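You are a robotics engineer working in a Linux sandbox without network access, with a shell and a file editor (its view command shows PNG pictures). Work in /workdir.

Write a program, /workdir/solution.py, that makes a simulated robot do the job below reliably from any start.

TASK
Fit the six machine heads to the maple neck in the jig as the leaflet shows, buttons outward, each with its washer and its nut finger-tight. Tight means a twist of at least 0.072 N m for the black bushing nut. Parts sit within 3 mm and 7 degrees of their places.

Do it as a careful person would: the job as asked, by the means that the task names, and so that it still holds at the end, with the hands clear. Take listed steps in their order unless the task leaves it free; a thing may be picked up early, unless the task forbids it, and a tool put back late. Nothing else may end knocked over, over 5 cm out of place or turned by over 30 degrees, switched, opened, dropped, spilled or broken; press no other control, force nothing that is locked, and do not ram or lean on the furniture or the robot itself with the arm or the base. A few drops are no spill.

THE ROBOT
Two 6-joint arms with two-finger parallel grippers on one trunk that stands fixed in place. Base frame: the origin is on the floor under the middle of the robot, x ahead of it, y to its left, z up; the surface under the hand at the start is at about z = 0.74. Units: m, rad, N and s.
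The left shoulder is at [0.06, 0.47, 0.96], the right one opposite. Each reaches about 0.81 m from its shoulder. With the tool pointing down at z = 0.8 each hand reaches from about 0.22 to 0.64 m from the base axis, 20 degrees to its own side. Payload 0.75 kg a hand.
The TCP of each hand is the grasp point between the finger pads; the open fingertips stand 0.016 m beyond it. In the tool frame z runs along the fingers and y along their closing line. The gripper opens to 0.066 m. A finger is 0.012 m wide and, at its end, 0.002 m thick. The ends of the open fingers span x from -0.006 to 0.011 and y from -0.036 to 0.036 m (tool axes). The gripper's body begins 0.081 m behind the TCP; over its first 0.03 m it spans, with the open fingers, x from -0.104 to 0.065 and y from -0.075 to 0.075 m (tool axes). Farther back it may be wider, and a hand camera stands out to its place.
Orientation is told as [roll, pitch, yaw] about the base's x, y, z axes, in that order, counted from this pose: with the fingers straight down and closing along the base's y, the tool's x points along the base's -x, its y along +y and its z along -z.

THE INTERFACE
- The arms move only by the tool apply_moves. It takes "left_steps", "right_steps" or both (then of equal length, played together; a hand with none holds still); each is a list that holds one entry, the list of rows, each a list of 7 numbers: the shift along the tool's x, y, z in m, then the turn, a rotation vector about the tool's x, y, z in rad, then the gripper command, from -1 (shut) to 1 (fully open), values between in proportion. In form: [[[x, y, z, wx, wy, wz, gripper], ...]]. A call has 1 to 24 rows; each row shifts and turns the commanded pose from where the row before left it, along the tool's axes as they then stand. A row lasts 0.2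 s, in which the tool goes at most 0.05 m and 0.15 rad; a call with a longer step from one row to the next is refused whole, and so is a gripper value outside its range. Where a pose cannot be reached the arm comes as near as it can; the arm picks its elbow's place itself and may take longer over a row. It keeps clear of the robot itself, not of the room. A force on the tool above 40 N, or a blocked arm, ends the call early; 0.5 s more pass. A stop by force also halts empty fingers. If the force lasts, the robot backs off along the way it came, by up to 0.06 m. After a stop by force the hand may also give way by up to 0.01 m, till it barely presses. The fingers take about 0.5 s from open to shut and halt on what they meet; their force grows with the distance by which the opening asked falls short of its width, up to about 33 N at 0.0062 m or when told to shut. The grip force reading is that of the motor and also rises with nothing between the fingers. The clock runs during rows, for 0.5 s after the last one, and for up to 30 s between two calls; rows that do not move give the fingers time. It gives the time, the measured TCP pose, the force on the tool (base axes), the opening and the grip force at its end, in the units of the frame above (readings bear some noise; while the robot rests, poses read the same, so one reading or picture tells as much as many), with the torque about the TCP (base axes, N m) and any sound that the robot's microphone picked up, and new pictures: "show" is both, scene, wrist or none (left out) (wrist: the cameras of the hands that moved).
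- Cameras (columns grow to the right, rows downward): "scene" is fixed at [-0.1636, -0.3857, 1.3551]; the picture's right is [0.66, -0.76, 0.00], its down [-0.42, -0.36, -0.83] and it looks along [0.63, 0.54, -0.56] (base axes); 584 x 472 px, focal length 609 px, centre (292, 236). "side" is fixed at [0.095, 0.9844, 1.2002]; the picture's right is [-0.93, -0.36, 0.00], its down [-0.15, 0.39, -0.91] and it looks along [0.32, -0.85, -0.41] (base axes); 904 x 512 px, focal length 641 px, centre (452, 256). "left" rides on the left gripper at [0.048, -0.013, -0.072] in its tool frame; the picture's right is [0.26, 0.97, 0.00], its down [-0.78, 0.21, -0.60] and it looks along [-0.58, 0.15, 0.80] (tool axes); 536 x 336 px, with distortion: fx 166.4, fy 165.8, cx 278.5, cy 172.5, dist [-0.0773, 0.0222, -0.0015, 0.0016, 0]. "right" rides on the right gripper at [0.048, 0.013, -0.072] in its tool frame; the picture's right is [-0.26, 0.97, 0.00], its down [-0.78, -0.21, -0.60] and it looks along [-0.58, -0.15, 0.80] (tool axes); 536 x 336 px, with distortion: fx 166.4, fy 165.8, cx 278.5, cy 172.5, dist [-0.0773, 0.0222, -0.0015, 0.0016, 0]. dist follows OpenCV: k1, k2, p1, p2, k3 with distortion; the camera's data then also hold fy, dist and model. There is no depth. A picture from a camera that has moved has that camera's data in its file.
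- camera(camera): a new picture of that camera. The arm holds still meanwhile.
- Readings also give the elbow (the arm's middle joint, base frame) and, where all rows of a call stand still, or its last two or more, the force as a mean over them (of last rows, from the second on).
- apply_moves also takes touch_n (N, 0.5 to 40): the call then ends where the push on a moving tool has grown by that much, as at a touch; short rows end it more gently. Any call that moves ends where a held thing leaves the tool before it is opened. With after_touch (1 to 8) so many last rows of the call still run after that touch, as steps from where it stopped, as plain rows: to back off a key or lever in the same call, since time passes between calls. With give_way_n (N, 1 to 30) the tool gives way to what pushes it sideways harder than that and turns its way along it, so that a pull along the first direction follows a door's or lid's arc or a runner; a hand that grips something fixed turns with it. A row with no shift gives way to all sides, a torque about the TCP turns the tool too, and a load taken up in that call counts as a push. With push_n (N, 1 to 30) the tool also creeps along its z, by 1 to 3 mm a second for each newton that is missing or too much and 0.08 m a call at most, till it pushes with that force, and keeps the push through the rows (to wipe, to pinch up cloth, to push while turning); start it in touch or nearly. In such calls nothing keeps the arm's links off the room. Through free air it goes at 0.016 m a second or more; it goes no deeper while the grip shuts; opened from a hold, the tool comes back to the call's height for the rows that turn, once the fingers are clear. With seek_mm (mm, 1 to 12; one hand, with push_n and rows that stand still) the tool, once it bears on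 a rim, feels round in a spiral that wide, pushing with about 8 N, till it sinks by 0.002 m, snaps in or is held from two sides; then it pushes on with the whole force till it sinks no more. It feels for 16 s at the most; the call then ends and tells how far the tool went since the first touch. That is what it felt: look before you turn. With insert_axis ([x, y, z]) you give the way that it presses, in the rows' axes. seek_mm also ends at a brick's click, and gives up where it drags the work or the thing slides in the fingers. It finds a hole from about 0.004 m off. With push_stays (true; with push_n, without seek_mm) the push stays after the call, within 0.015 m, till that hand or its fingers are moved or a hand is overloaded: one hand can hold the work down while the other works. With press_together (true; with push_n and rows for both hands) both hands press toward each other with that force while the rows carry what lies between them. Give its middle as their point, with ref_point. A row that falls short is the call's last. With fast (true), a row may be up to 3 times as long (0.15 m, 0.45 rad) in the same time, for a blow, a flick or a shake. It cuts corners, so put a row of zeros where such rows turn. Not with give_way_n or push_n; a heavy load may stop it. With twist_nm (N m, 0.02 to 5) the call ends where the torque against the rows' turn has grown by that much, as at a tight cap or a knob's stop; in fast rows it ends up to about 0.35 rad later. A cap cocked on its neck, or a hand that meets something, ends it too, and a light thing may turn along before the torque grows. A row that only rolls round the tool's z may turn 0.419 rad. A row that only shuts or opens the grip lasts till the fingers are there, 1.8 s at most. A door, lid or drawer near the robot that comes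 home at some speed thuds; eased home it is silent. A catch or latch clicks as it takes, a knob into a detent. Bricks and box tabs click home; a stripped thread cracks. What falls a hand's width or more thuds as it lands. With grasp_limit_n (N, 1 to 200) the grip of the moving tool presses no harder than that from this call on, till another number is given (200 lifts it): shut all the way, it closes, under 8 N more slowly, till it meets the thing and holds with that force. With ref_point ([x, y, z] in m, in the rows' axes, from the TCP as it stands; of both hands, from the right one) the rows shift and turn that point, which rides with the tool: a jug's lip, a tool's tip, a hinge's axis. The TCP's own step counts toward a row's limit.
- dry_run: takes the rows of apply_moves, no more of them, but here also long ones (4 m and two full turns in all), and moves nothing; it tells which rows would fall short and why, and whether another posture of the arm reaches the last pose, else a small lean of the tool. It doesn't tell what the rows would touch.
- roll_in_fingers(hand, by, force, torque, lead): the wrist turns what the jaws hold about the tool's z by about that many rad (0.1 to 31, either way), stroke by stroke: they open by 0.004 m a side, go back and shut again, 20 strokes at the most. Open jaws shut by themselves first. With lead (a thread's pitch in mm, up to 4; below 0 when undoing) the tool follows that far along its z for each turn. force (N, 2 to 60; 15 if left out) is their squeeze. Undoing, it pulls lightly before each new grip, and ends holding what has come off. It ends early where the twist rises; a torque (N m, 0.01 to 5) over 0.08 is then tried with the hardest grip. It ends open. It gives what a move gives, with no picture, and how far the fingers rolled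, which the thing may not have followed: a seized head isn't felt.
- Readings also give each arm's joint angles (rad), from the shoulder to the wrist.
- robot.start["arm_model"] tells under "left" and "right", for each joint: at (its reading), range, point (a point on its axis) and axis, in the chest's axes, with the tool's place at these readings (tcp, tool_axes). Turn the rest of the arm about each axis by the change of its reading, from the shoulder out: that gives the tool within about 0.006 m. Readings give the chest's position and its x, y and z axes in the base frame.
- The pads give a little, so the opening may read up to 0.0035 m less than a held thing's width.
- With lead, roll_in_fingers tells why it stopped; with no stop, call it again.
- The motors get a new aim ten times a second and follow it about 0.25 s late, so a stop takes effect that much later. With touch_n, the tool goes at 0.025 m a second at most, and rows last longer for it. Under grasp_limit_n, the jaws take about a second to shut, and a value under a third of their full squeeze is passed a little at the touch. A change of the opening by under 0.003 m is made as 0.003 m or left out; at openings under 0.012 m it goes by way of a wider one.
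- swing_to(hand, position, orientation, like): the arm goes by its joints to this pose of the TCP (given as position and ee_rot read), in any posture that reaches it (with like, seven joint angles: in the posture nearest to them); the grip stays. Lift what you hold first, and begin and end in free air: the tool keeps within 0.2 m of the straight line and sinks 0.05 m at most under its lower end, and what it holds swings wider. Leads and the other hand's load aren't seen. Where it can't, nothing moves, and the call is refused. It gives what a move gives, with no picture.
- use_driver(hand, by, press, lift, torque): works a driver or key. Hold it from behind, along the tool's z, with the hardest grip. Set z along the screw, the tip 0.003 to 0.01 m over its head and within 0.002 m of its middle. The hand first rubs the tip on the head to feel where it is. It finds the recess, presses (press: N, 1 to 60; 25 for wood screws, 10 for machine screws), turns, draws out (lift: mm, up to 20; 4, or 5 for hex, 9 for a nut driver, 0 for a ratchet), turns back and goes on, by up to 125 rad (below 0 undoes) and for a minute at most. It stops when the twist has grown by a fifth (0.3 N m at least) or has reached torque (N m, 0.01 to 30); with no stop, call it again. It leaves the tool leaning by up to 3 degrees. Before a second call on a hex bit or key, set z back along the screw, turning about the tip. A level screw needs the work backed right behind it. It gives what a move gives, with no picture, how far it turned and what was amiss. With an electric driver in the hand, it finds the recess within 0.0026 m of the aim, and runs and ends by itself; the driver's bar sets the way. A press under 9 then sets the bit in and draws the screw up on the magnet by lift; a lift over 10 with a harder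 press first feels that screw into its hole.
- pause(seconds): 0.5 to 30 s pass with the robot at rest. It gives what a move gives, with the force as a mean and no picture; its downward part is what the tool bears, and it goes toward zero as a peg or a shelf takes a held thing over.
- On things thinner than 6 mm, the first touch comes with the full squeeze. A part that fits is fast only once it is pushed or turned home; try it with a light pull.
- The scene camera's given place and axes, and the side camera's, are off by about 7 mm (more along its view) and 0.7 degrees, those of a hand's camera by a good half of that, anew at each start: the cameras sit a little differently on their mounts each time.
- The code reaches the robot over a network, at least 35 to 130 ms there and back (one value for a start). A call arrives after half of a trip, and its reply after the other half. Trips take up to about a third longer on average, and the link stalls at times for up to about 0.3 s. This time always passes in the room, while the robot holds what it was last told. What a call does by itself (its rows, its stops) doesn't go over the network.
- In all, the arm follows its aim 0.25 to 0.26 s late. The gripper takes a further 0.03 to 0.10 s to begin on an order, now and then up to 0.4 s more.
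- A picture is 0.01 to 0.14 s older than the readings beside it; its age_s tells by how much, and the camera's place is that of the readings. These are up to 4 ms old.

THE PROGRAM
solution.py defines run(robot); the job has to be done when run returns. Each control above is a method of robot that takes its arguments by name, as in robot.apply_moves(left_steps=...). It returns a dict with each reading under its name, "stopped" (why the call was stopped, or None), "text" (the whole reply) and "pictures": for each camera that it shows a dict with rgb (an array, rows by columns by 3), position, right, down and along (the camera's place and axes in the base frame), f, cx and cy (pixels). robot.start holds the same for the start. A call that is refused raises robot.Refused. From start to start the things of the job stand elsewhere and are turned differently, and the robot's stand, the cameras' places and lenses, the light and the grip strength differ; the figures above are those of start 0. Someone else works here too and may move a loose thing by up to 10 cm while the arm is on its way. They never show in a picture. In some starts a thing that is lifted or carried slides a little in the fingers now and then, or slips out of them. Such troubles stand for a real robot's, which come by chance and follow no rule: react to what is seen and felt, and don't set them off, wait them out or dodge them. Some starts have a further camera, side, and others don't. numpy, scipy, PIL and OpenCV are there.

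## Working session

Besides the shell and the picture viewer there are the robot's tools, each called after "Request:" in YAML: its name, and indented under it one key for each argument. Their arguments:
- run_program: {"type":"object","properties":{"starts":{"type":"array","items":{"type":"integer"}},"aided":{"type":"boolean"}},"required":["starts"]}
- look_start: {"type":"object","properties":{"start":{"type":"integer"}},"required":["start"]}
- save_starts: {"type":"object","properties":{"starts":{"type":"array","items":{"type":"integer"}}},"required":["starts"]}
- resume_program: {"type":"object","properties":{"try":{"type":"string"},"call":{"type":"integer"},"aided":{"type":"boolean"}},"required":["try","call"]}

Start 0 reads:
t: 0.0
left_position: [0.2649, 0.1162, 1.0814]
left_ee_rot: [0.012, 0.005, -0.003]
left_ft_force: [0.1, -0.3, 0.8]
left_torque: [0.02, 0.01, -0.03]
left_gripper_width: 0.0659
left_grasp_force: 0.0
left_joint angles: [1.047, 0.185, 0.0, 1.26, -0.002, 1.71, 1.044]
left_elbow: [0.1171, 0.3709, 1.2438]
right_position: [0.2708, -0.1004, 1.0769]
right_ee_rot: [-0.014, 0.007, 0.004]
right_ft_force: [0.2, -1.2, 0.1]
right_torque: [0.04, 0.0, 0.04]
right_gripper_width: 0.0659
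right_grasp_force: 0.1
right_joint angles: [1.052, 0.25, 0.0, 1.187, 0.0, 1.723, 1.049]
right_elbow: [0.1249, -0.3561, 1.236]
chest position: [-0.0, 0.0, 0.96]
chest axes: [[1.0, 0.0, 0.0], [0.0, 1.0, 0.0], [0.0, 0.0, 1.0]]
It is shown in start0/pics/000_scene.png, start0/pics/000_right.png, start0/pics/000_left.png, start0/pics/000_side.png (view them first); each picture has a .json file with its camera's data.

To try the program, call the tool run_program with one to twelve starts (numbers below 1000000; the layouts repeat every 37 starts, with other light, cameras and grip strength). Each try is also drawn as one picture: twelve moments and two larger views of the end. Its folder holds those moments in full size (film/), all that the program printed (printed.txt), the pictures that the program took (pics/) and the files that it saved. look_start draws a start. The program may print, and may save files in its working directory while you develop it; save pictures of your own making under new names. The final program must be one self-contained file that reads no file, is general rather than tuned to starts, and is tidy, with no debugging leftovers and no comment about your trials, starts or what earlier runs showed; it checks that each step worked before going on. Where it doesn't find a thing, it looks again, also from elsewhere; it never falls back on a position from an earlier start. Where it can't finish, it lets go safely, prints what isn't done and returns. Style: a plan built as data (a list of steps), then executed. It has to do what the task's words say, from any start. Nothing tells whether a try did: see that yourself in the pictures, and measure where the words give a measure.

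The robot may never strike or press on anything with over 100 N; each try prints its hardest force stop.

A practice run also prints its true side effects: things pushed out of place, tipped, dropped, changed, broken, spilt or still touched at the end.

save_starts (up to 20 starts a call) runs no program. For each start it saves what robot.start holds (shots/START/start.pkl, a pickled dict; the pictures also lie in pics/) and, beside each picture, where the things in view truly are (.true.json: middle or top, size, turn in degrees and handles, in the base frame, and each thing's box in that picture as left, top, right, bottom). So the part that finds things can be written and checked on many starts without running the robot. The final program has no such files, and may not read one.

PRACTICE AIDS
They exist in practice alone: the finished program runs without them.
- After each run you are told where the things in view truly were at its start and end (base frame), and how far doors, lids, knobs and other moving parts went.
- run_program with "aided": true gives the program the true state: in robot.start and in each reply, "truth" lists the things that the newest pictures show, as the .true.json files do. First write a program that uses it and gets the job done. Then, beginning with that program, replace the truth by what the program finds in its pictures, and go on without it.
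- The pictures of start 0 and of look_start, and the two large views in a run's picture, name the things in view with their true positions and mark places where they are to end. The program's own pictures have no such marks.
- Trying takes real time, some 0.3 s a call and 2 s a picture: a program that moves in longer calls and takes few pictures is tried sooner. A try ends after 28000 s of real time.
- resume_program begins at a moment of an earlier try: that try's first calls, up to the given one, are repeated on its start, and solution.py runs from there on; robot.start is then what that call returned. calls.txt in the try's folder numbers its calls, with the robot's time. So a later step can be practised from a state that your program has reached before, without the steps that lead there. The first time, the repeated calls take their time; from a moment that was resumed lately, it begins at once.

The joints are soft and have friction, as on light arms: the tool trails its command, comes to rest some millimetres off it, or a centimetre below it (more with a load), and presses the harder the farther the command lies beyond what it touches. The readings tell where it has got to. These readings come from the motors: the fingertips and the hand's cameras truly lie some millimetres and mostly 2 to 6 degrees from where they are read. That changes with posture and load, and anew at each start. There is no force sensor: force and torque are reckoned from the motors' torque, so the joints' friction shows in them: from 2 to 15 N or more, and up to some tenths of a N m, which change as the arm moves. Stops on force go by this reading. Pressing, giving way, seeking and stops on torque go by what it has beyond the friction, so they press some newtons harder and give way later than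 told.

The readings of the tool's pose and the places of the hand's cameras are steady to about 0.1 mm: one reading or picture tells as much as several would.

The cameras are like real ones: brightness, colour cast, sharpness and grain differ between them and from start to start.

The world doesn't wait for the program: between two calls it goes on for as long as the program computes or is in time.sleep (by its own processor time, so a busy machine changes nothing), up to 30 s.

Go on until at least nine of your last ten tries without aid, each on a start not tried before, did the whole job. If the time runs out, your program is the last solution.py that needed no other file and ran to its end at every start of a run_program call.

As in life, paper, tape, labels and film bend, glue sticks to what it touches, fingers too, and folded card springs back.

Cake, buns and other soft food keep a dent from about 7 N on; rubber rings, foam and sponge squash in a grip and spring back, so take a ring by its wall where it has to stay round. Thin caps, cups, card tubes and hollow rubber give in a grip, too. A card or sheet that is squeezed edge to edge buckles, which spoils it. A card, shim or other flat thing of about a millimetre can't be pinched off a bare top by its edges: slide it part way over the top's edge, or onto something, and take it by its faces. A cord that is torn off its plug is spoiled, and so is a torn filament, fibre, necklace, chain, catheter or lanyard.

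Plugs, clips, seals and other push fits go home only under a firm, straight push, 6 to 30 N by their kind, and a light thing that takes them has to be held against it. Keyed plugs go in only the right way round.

```bash
cd /workdir && ls -laR . | head -60 && nproc && free -g && python3 -c "import numpy, scipy, cv2, PIL; print(numpy.__version__, scipy.__version__, cv2.__version__, PIL.__version__)"; python3 --version
```

```text
.:
total 16
drwxr-xr-x  4 agent agent 4096 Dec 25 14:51 .
drwxr-xr-x 22 root  root  4096 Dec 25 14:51 ..
drwxr-xr-x  2 agent agent 4096 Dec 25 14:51 pics
drwxr-xr-x  3 agent agent 4096 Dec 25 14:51 start0

./pics:
total 8
drwxr-xr-x 2 agent agent 4096 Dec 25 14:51 .
drwxr-xr-x 4 agent agent 4096 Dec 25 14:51 ..

./start0:
total 12
drwxr-xr-x 3 agent agent 4096 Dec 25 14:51 .
drwxr-xr-x 4 agent agent 4096 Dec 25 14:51 ..
drwxr-xr-x 2 agent agent 4096 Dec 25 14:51 pics

./start0/pics:
total 1680
drwxr-xr-x 2 agent agent   4096 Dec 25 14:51 .
drwxr-xr-x 3 agent agent   4096 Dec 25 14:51 ..
-rw-r--r-- 1 agent agent    274 Jan  1  1970 000_left.json
-rw-r--r-- 1 agent agent 284658 Jan  1  1970 000_left.png
-rw-r--r-- 1 agent agent    278 Jan  1  1970 000_right.json
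-rw-r--r-- 1 agent agent 296809 Jan  1  1970 000_right.png
-rw-r--r-- 1 agent agent    197 Jan  1  1970 000_scene.json
-rw-r--r-- 1 agent agent 471344 Jan  1  1970 000_scene.png
-rw-r--r-- 1 agent agent    197 Jan  1  1970 000_side.json
-rw-r--r-- 1 agent agent 632051 Jan  1  1970 000_side.png
2
               total        used        free      shared  buff/cache   available
Mem:               3           0           3           0           0           3
Swap:              0           0           0
2.3.5 1.16.1 4.12.0 12.3.0
Python 3.13.15
```

View /workdir/start0/pics/000_scene.png

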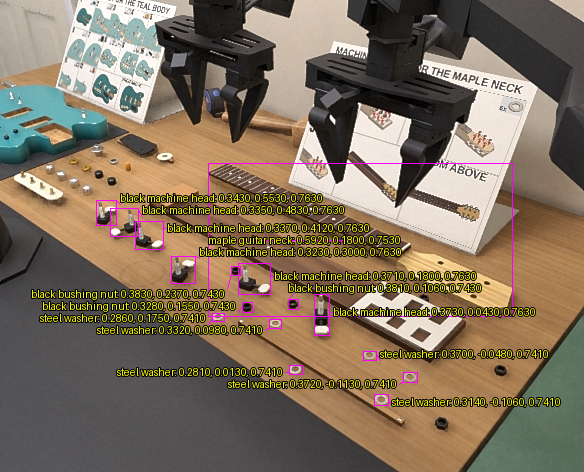

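View /workdir/start0/pics/000_right.png

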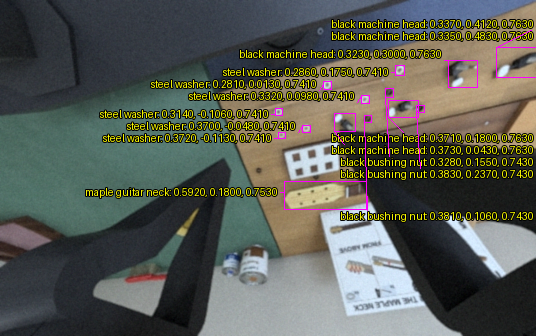

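View /workdir/start0/pics/000_left.png

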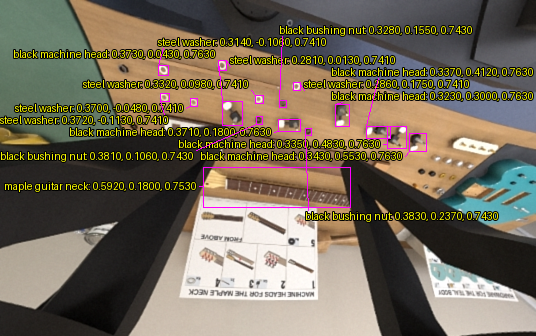

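View /workdir/start0/pics/000_side.png

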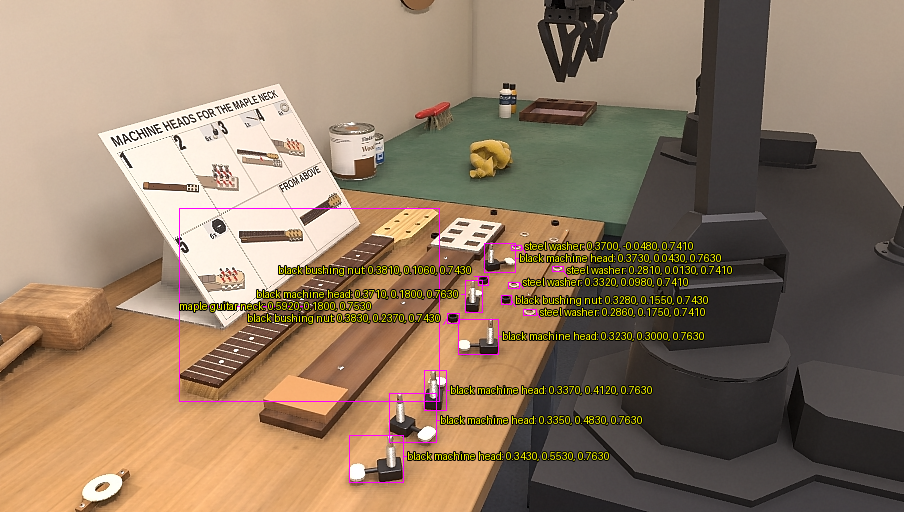

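Request:
save_starts:
  starts: [0,1,2,3,4,5,6,7,8,9,10,11,12,13,14,15,16,17,18,19]

```text
shots/0: start.pkl, pics/000_scene.true.json, pics/000_right.true.json, pics/000_left.true.json, pics/000_side.true.json
shots/1: start.pkl, pics/000_scene.true.json, pics/000_right.true.json, pics/000_left.true.json, pics/000_side.true.json
shots/2: start.pkl, pics/000_scene.true.json, pics/000_right.true.json, pics/000_left.true.json, pics/000_side.true.json
shots/3: start.pkl, pics/000_scene.true.json, pics/000_right.true.json, pics/000_left.true.json, pics/000_side.true.json
shots/4: start.pkl, pics/000_scene.true.json, pics/000_right.true.json, pics/000_left.true.json, pics/000_side.true.json
shots/5: start.pkl, pics/000_scene.true.json, pics/000_right.true.json, pics/000_left.true.json, pics/000_side.true.json
shots/6: start.pkl, pics/000_scene.true.json, pics/000_right.true.json, pics/000_left.true.json, pics/000_side.true.json
shots/7: start.pkl, pics/000_scene.true.json, pics/000_right.true.json, pics/000_left.true.json, pics/000_side.true.json
shots/8: start.pkl, pics/000_scene.true.json, pics/000_right.true.json, pics/000_left.true.json, pics/000_side.true.json
shots/9: start.pkl, pics/000_scene.true.json, pics/000_right.true.json, pics/000_left.true.json, pics/000_side.true.json
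shots/10: start.pkl, pics/000_scene.true.json, pics/000_right.true.json, pics/000_left.true.json, pics/000_side.true.json
shots/11: start.pkl, pics/000_scene.true.json, pics/000_right.true.json, pics/000_left.true.json, pics/000_side.true.json
shots/12: start.pkl, pics/000_scene.true.json, pics/000_right.true.json, pics/000_left.true.json, pics/000_side.true.json
shots/13: start.pkl, pics/000_scene.true.json, pics/000_right.true.json, pics/000_left.true.json, pics/000_side.true.json
shots/14: start.pkl, pics/000_scene.true.json, pics/000_right.true.json, pics/000_left.true.json, pics/000_side.true.json
shots/15: start.pkl, pics/000_scene.true.json, pics/000_right.true.json, pics/000_left.true.json, pics/000_side.true.json
shots/16: start.pkl, pics/000_scene.true.json, pics/000_right.true.json, pics/000_left.true.json, pics/000_side.true.json
shots/17: start.pkl, pics/000_scene.true.json, pics/000_right.true.json, pics/000_left.true.json, pics/000_side.true.json
shots/18: start.pkl, pics/000_scene.true.json, pics/000_right.true.json, pics/000_left.true.json, pics/000_side.true.json
shots/19: start.pkl, pics/000_scene.true.json, pics/000_right.true.json, pics/000_left.true.json, pics/000_side.true.json
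```

```bash
cd /workdir && cat start0/pics/*.json; echo; ls -R shots | head -50
```

```text
{"position": [0.2162, 0.1023, 1.154], "right": [-0.253, 0.9674, 0.013], "down": [0.7793, 0.1959, 0.5952], "along": [0.5732, 0.1608, -0.8035], "f": 166.4, "cx": 278.5, "cy": 172.5, "fy": 165.8, "dist": [-0.0773, 0.0222, -0.0015, 0.0016, 0], "model": "radial", "age_s": 0.022}{"position": [0.2237, -0.0858, 1.1497], "right": [0.2527, 0.9674, -0.0165], "down": [0.7805, -0.1938, 0.5945], "along": [0.5719, -0.163, -0.804], "f": 166.4, "cx": 278.5, "cy": 172.5, "fy": 165.8, "dist": [-0.0773, 0.0222, -0.0015, 0.0016, 0], "model": "radial", "age_s": 0.036}{"position": [-0.1636, -0.3857, 1.3551], "right": [0.6556, -0.7552, 0.0], "down": [-0.42, -0.3646, -0.831], "along": [0.6276, 0.5448, -0.5562], "f": 608.7, "cx": 292.0, "cy": 236.0, "age_s": 0.093}{"position": [0.095, 0.9844, 1.2002], "right": [-0.9347, -0.3554, 0.0], "down": [-0.1466, 0.3855, -0.911], "along": [0.3237, -0.8515, -0.4124], "f": 641.0, "cx": 452.0, "cy": 256.0, "age_s": 0.081}
shots:
0
1
10
11
12
13
14
15
16
17
18
19
2
3
4
5
6
7
8
9

shots/0:
pics
start.pkl

shots/0/pics:
000_left.json
000_left.png
000_left.true.json
000_right.json
000_right.png
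000_right.true.json
000_scene.json
000_scene.png
000_scene.true.json
000_side.json
000_side.png
000_side.true.json

shots/1:
pics
start.pkl

shots/1/pics:
000_left.json
000_left.png
000_left.true.json
000_right.json
000_right.png
```

```bash
cd /workdir && cat shots/0/pics/000_scene.true.json; echo; python3 -c "
import pickle, pprint
s=pickle.load(open('shots/0/start.pkl','rb'))
for k,v in s.items():
    if k=='pictures':
        for c,p in v.items():
            print(c,{a:(b.shape if hasattr(b,'shape') and a=='rgb' else b) for a,b in p.items()})
    else: print(k, ':', pprint.pformat(v,width=200))
"
```

```text
{"time_s": 0.0, "things": [{"name": "maple guitar neck", "centre": [0.592, 0.18, 0.753], "size": [0.662, 0.074, 0.027], "yaw": -90.0, "tilt": 0, "foot_top_z": [0.74, 0.767], "box": [208, 163, 512, 316]}, {"name": "black machine head", "centre": [0.371, 0.18, 0.763], "size": [0.021, 0.052, 0.047], "yaw": -167.0, "tilt": 0, "foot_top_z": [0.74, 0.787], "box": [238, 263, 270, 294]}, {"name": "steel washer", "centre": [0.286, 0.175, 0.741], "size": [0.018, 0.018, 0.002], "yaw": 82.0, "tilt": 0, "foot_top_z": [0.74, 0.742], "box": [212, 313, 224, 321]}, {"name": "black machine head", "centre": [0.343, 0.553, 0.763], "size": [0.021, 0.052, 0.047], "yaw": -58.0, "tilt": 0, "foot_top_z": [0.74, 0.787], "box": [96, 200, 116, 225]}, {"name": "steel washer", "centre": [0.332, 0.098, 0.741], "size": [0.018, 0.018, 0.002], "yaw": 90.0, "tilt": 0, "foot_top_z": [0.74, 0.742], "box": [269, 319, 281, 328]}, {"name": "black machine head", "centre": [0.335, 0.483, 0.763], "size": [0.021, 0.052, 0.047], "yaw": 79.0, "tilt": 0, "foot_top_z": [0.74, 0.787], "box": [110, 208, 138, 236]}, {"name": "steel washer", "centre": [0.37, -0.048, 0.741], "size": [0.018, 0.018, 0.002], "yaw":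 105.0, "tilt": 0, "foot_top_z": [0.74, 0.742], "box": [363, 351, 376, 360]}, {"name": "black machine head", "centre": [0.323, 0.3, 0.763], "size": [0.021, 0.052, 0.047], "yaw": -69.0, "tilt": 0, "foot_top_z": [0.74, 0.787], "box": [171, 256, 195, 283]}, {"name": "steel washer", "centre": [0.372, -0.113, 0.741], "size": [0.018, 0.018, 0.002], "yaw": 55.0, "tilt": 0, "foot_top_z": [0.74, 0.742], "box": [403, 372, 417, 382]}, {"name": "black machine head", "centre": [0.337, 0.412, 0.763], "size": [0.021, 0.052, 0.047], "yaw": -165.0, "tilt": 0, "foot_top_z": [0.74, 0.787], "box": [135, 221, 163, 249]}, {"name": "steel washer", "centre": [0.281, 0.013, 0.741], "size": [0.018, 0.018, 0.002], "yaw": 95.0, "tilt": 0, "foot_top_z": [0.74, 0.742], "box": [289, 365, 302, 374]}, {"name": "black machine head", "centre": [0.373, 0.043, 0.763], "size": [0.021, 0.052, 0.047], "yaw": 131.0, "tilt": 0, "foot_top_z": [0.74, 0.787], "box": [314, 294, 329, 335]}, {"name": "steel washer", "centre": [0.314, -0.106, 0.741], "size": [0.018, 0.018, 0.002], "yaw": 92.0, "tilt": 0, "foot_top_z": [0.74, 0.742], "box": [374, 394, 388, 405]}, {"name": "black bushing nut", "centre": [0.328, 0.155, 0.743], "size": [0.014, 0.016, 0.007], "yaw": -115.0, "tilt": 0, "foot_top_z": [0.74, 0.747], "box": [242, 302, 252, 312]}, {"name": "black bushing nut", "centre": [0.383, 0.237, 0.743], "size": [0.014, 0.016, 0.007], "yaw": -56.0, "tilt": 0, "foot_top_z": [0.74, 0.747], "box": [231, 266, 240, 275]}, {"name": "black bushing nut", "centre": [0.381, 0.106, 0.743], "size": [0.014, 0.016, 0.007], "yaw": 37.0, "tilt": 0, "foot_top_z": [0.74, 0.747], "box": [288, 299, 298, 309]}]}
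stopped : None
text : ('t: 0.0\n'
 'left_position: [0.2649, 0.1162, 1.0814]\n'
 'left_ee_rot: [0.012, 0.005, -0.003]\n'
 'left_ft_force: [0.1, -0.3, 0.8]\n'
 'left_torque: [0.02, 0.01, -0.03]\n'
 'left_gripper_width: 0.0659\n'
 'left_grasp_force: 0.0\n'
 'left_joint angles: [1.047, 0.185, 0.0, 1.26, -0.002, 1.71, 1.044]\n'
 'left_elbow: [0.1171, 0.3709, 1.2438]\n'
 'right_position: [0.2708, -0.1004, 1.0769]\n'
 'right_ee_rot: [-0.014, 0.007, 0.004]\n'
 'right_ft_force: [0.2, -1.2, 0.1]\n'
 'right_torque: [0.04, 0.0, 0.04]\n'
 'right_gripper_width: 0.0659\n'
 'right_grasp_force: 0.1\n'
 'right_joint angles: [1.052, 0.25, 0.0, 1.187, 0.0, 1.723, 1.049]\n'
 'right_elbow: [0.1249, -0.3561, 1.236]\n'
 'chest position: [-0.0, 0.0, 0.96]\n'
 'chest axes: [[1.0, 0.0, 0.0], [0.0, 1.0, 0.0], [0.0, 0.0, 1.0]]')
t : 0.0
left_position : [0.2649, 0.1162, 1.0814]
left_ee_rot : [0.012, 0.005, -0.003]
left_ft_force : [0.1, -0.3, 0.8]
left_torque : [0.02, 0.01, -0.03]
left_gripper_width : 0.0659
left_grasp_force : 0.0
left_joint angles : [1.047, 0.185, 0.0, 1.26, -0.002, 1.71, 1.044]
left_elbow : [0.1171, 0.3709, 1.2438]
right_position : [0.2708, -0.1004, 1.0769]
right_ee_rot : [-0.014, 0.007, 0.004]
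right_ft_force : [0.2, -1.2, 0.1]
right_torque : [0.04, 0.0, 0.04]
right_gripper_width : 0.0659
right_grasp_force : 0.1
right_joint angles : [1.052, 0.25, 0.0, 1.187, 0.0, 1.723, 1.049]
right_elbow : [0.1249, -0.3561, 1.236]
chest position : [-0.0, 0.0, 0.96]
chest axes : [[1.0, 0.0, 0.0], [0.0, 1.0, 0.0], [0.0, 0.0, 1.0]]
scene {'position': array([-0.1636, -0.3857,  1.3551]), 'right': array([ 0.6556, -0.7552,  0.    ]), 'down': array([-0.42  , -0.3646, -0.831 ]), 'along': array([ 0.6276,  0.5448, -0.5562]), 'f': 608.7, 'cx': 292.0, 'cy': 236.0, 'age_s': 0.093, 'rgb': (472, 584, 3)}
right {'position': array([ 0.2237, -0.0858,  1.1497]), 'right': array([ 0.2527,  0.9674, -0.0165]), 'down': array([ 0.7805, -0.1938,  0.5945]), 'along': array([ 0.5719, -0.163 , -0.804 ]), 'f': 166.4, 'cx': 278.5, 'cy': 172.5, 'fy': 165.8, 'dist': array([-0.0773,  0.0222, -0.0015,  0.0016,  0.    ]), 'model': 'radial', 'age_s': 0.036, 'rgb': (336, 536, 3)}
left {'position': array([0.2162, 0.1023, 1.154 ]), 'right': array([-0.253 ,  0.9674,  0.013 ]), 'down': array([0.7793, 0.1959, 0.5952]), 'along': array([ 0.5732,  0.1608, -0.8035]), 'f': 166.4, 'cx': 278.5, 'cy': 172.5, 'fy': 165.8, 'dist': array([-0.0773,  0.0222, -0.0015,  0.0016,  0.    ]), 'model': 'radial', 'age_s': 0.022, 'rgb': (336, 536, 3)}
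side {'position': array([0.095 , 0.9844, 1.2002]), 'right': array([-0.9347, -0.3554,  0.    ]), 'down': array([-0.1466,  0.3855, -0.911 ]), 'along': array([ 0.3237, -0.8515, -0.4124]), 'f': 641.0, 'cx': 452.0, 'cy': 256.0, 'age_s': 0.081, 'rgb': (512, 904, 3)}
arm_model : {'left': {'at': [1.04667, 0.18588, 0.0, 1.2603, -0.0014, 1.70955, 1.04301],
          'axis': [[0.0, 0.0, -1.0], [0.8658, 0.5004, 0.0], [0.0, 0.0, 0.0], [0.8658, 0.5004, 0.0], [-0.4965, 0.8591, -0.1244], [0.8657, 0.5005, 0.0013], [0.0059, -0.0128, 0.9999]],
          'point': [[0.06, 0.47, -0.048], [0.06, 0.47, 0.0], [0.06, 0.47, 0.0], [0.117, 0.3713, 0.2838], [0.2163, 0.1995, 0.3087], [0.266, 0.1136, 0.3211], [0.2654, 0.115, 0.2164]],
          'range': [[-3.05433, 3.05433], [-1.81514, 1.22173], [0.0, 0.0], [0.03491, 3.10669], [-3.05433, 3.05433], [-1.8326, 2.19911], [-3.05433, 3.05433]],
          'slides': [False, False, False, False, False, False, False],
          'tcp': [0.2649, 0.1162, 0.1214],
          'tool_axes': [[-1.0, 0.0028, 0.0051], [0.0029, 0.9999, 0.0128], [-0.0051, 0.0128, -0.9999]]},
 'right': {'at': [1.05278, 0.24906, 0.0, 1.18613, -0.00087, 1.72281, 1.04824],
           'axis': [[0.0, 0.0, 1.0], [-0.8688, 0.4951, 0.0], [0.0, 0.0, 0.0], [-0.8688, 0.4951, 0.0], [0.4906, 0.8608, 0.1353], [-0.8688, 0.4952, -0.0008], [-0.0074, -0.0146, -0.9999]],
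           'point': [[0.06, -0.47, -0.0481], [0.06, -0.47, 0.0], [0.06, -0.47, 0.0], [0.1252, -0.3556, 0.2761], [0.2233, -0.1835, 0.3031], [0.2724, -0.0974, 0.3167], [0.2716, -0.0989, 0.2119]],
           'range': [[-3.05433, 3.05433], [-1.81514, 1.22173], [0.0, 0.0], [0.03491, 3.10669], [-3.05433, 3.05433], [-1.8326, 2.19911], [-3.05433, 3.05433]],
           'slides': [False, False, False, False, False, False, False],
           'tcp': [0.271, -0.1003, 0.1169],
           'tool_axes': [[-1.0, -0.0035, 0.0066], [-0.0036, 0.9999, -0.0146], [-0.0066, -0.0146, -0.9999]]}}
```

```bash
cd /workdir && mkdir -p v && python3 -c "
from PIL import Image
im=Image.open('shots/0/pics/000_side.png').crop((90,70,380,340)).resize((1450,1350),Image.LANCZOS); im.save('v/a.png')
im=Image.open('shots/0/pics/000_scene.png').crop((170,150,540,450)).resize((1480,1200),Image.LANCZOS); im.save('v/b.png')
"
```

```text
(no output)
```

View /workdir/v/a.png

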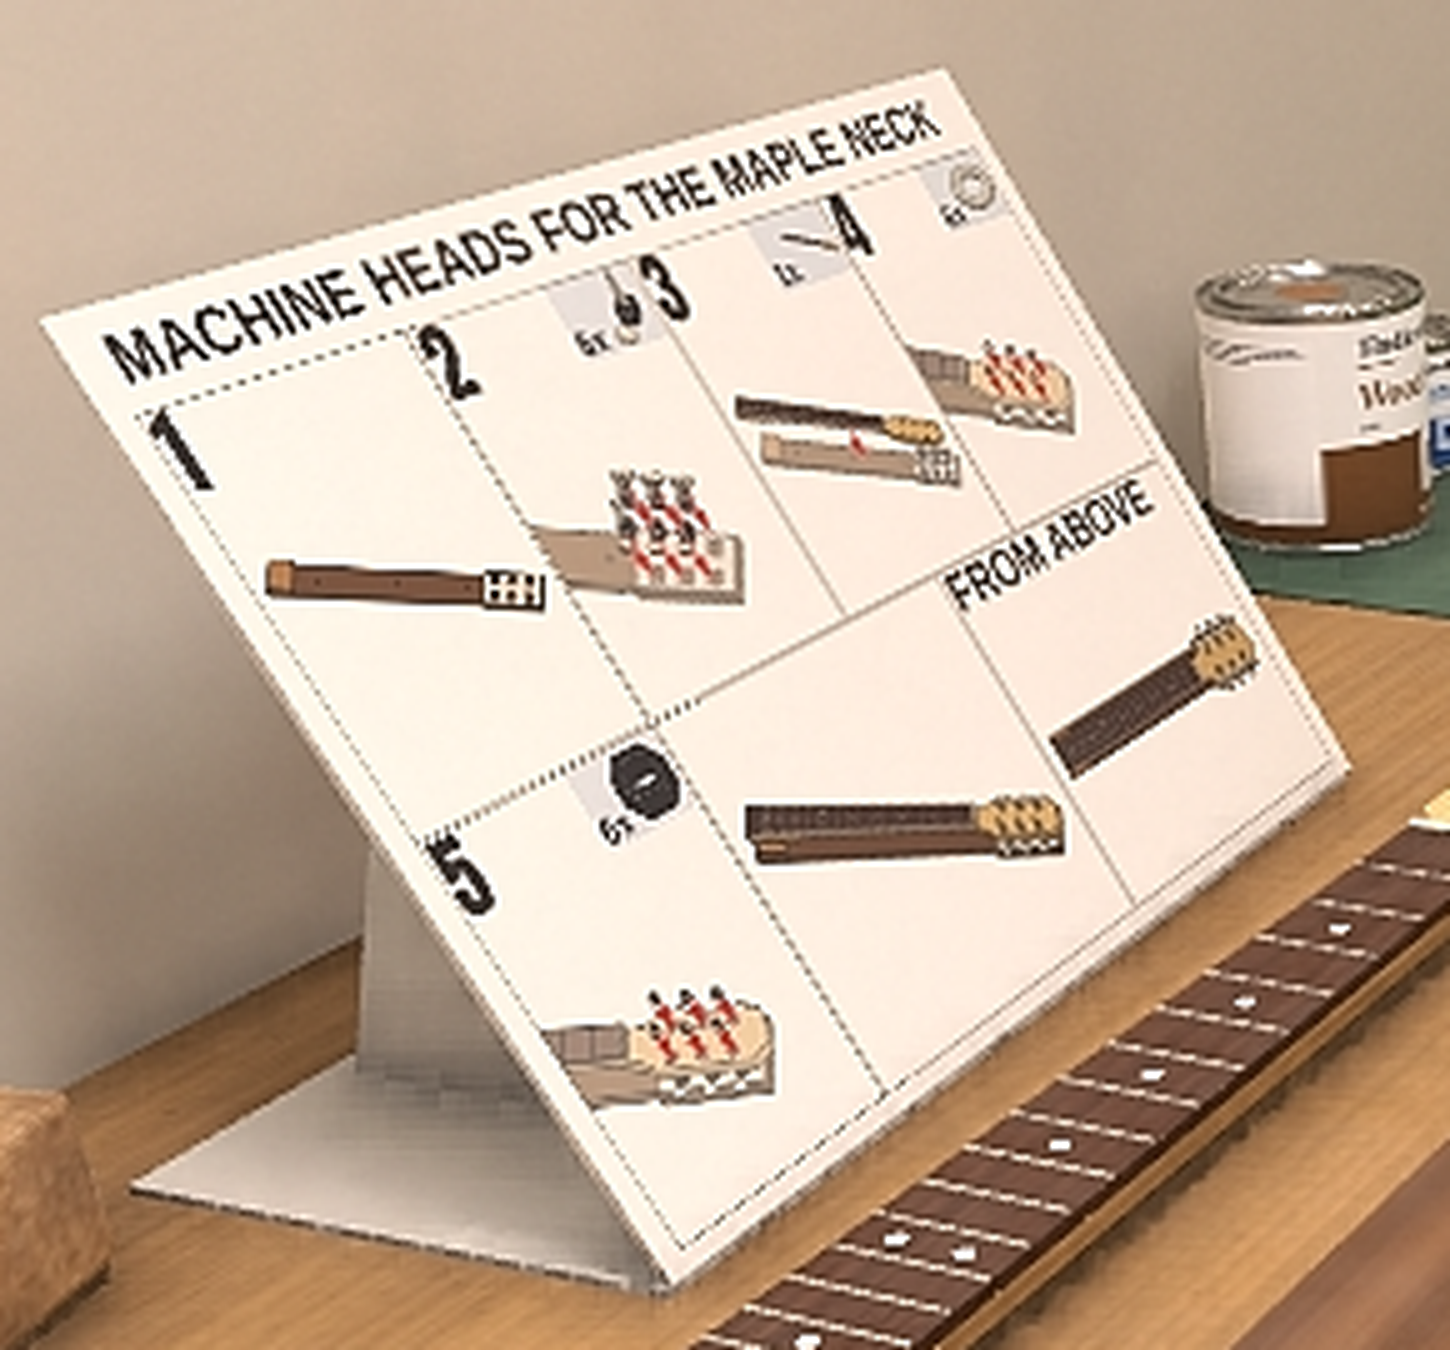

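View /workdir/v/b.png

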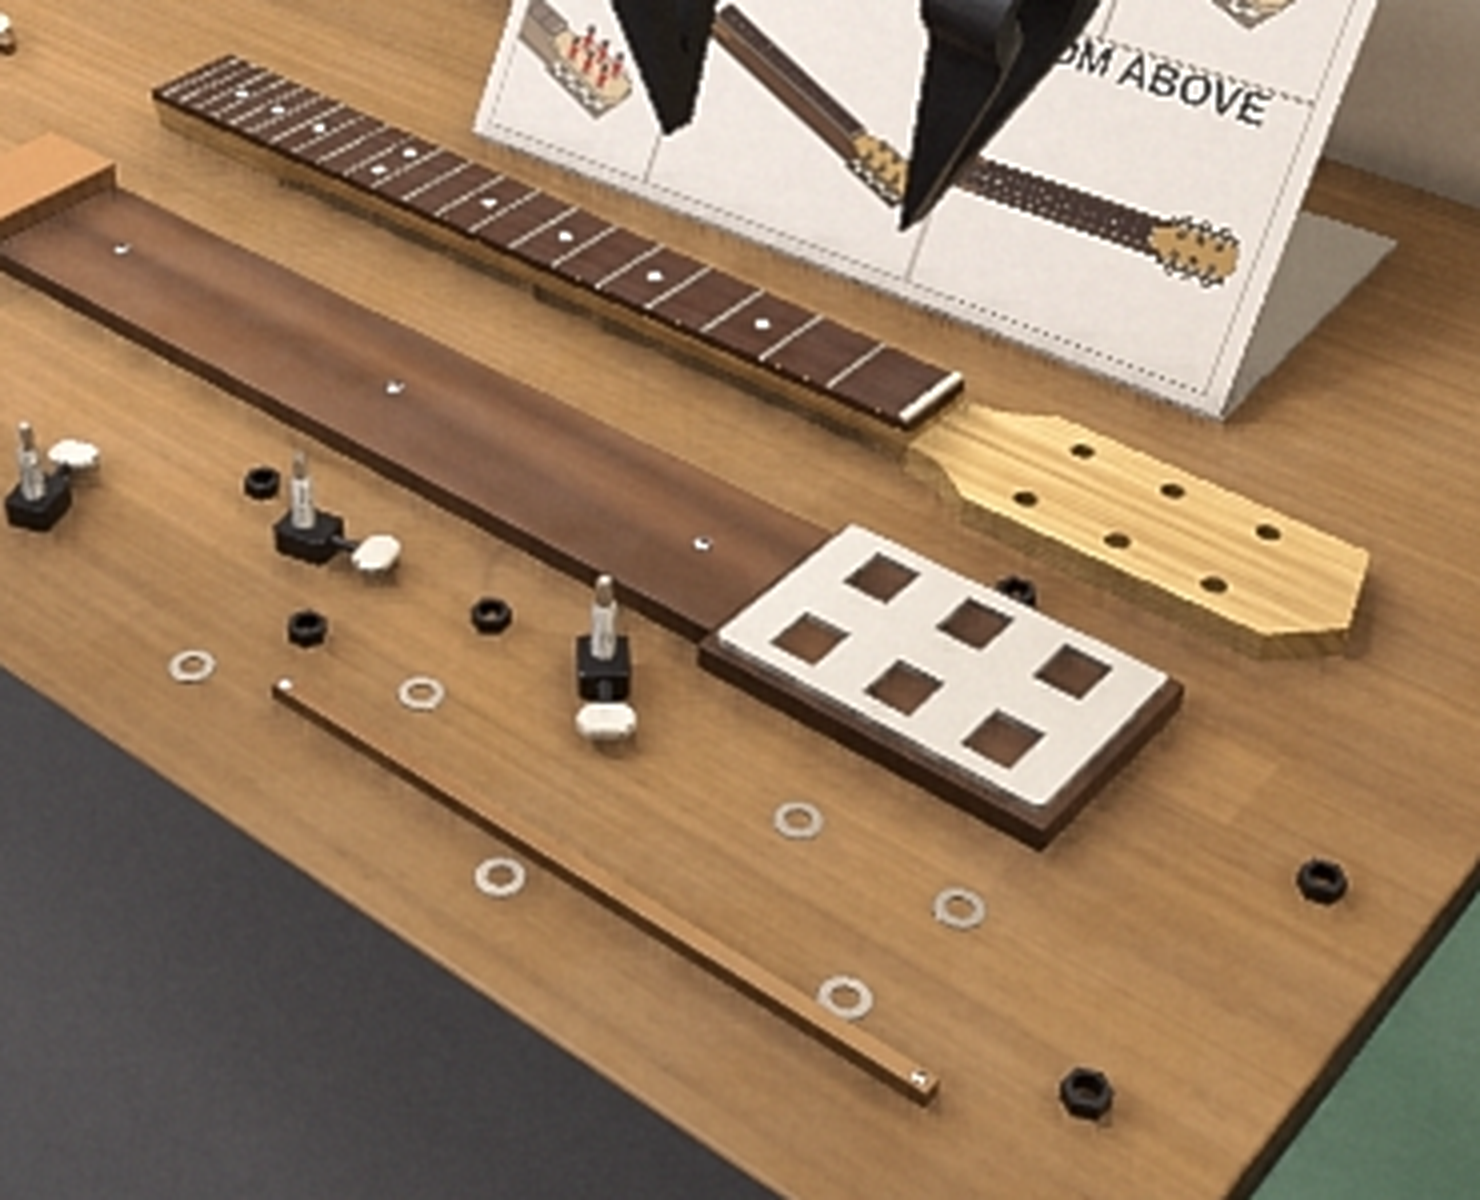

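Request:
save_starts:
  starts: [20,21,22,23,24,25,26,27,28,29,30,31,32,33,34,35,36]

```text
shots/20: start.pkl, pics/000_scene.true.json, pics/000_right.true.json, pics/000_left.true.json, pics/000_side.true.json
shots/21: start.pkl, pics/000_scene.true.json, pics/000_right.true.json, pics/000_left.true.json, pics/000_side.true.json
shots/22: start.pkl, pics/000_scene.true.json, pics/000_right.true.json, pics/000_left.true.json, pics/000_side.true.json
shots/23: start.pkl, pics/000_scene.true.json, pics/000_right.true.json, pics/000_left.true.json, pics/000_side.true.json
shots/24: start.pkl, pics/000_scene.true.json, pics/000_right.true.json, pics/000_left.true.json, pics/000_side.true.json
shots/25: start.pkl, pics/000_scene.true.json, pics/000_right.true.json, pics/000_left.true.json, pics/000_side.true.json
shots/26: start.pkl, pics/000_scene.true.json, pics/000_right.true.json, pics/000_left.true.json, pics/000_side.true.json
shots/27: start.pkl, pics/000_scene.true.json, pics/000_right.true.json, pics/000_left.true.json, pics/000_side.true.json
shots/28: start.pkl, pics/000_scene.true.json, pics/000_right.true.json, pics/000_left.true.json, pics/000_side.true.json
shots/29: start.pkl, pics/000_scene.true.json, pics/000_right.true.json, pics/000_left.true.json, pics/000_side.true.json
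shots/30: start.pkl, pics/000_scene.true.json, pics/000_right.true.json, pics/000_left.true.json, pics/000_side.true.json
shots/31: start.pkl, pics/000_scene.true.json, pics/000_right.true.json, pics/000_left.true.json, pics/000_side.true.json
shots/32: start.pkl, pics/000_scene.true.json, pics/000_right.true.json, pics/000_left.true.json, pics/000_side.true.json
shots/33: start.pkl, pics/000_scene.true.json, pics/000_right.true.json, pics/000_left.true.json, pics/000_side.true.json
shots/34: start.pkl, pics/000_scene.true.json, pics/000_right.true.json, pics/000_left.true.json, pics/000_side.true.json
shots/35: start.pkl, pics/000_scene.true.json, pics/000_right.true.json, pics/000_left.true.json, pics/000_side.true.json
shots/36: start.pkl, pics/000_scene.true.json, pics/000_right.true.json, pics/000_left.true.json, pics/000_side.true.json
```

```bash
cd /workdir && python3 -c "
from PIL import Image, ImageDraw
for k in range(3):
    W=Image.new('RGB',(584*3,472*3))
    for j in range(9):
        i=k*9+j
        im=Image.open(f'shots/{i}/pics/000_scene.png').convert('RGB'); d=ImageDraw.Draw(im); d.text((5,5),str(i)+' '+str(im.size),fill=(255,0,0))
        W.paste(im.resize((584,472)),((j%3)*584,(j//3)*472))
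    W.save(f'v/m{k}.png')
"; ls shots/*/pics/000_side.png | wc -l
```

```text
37
```

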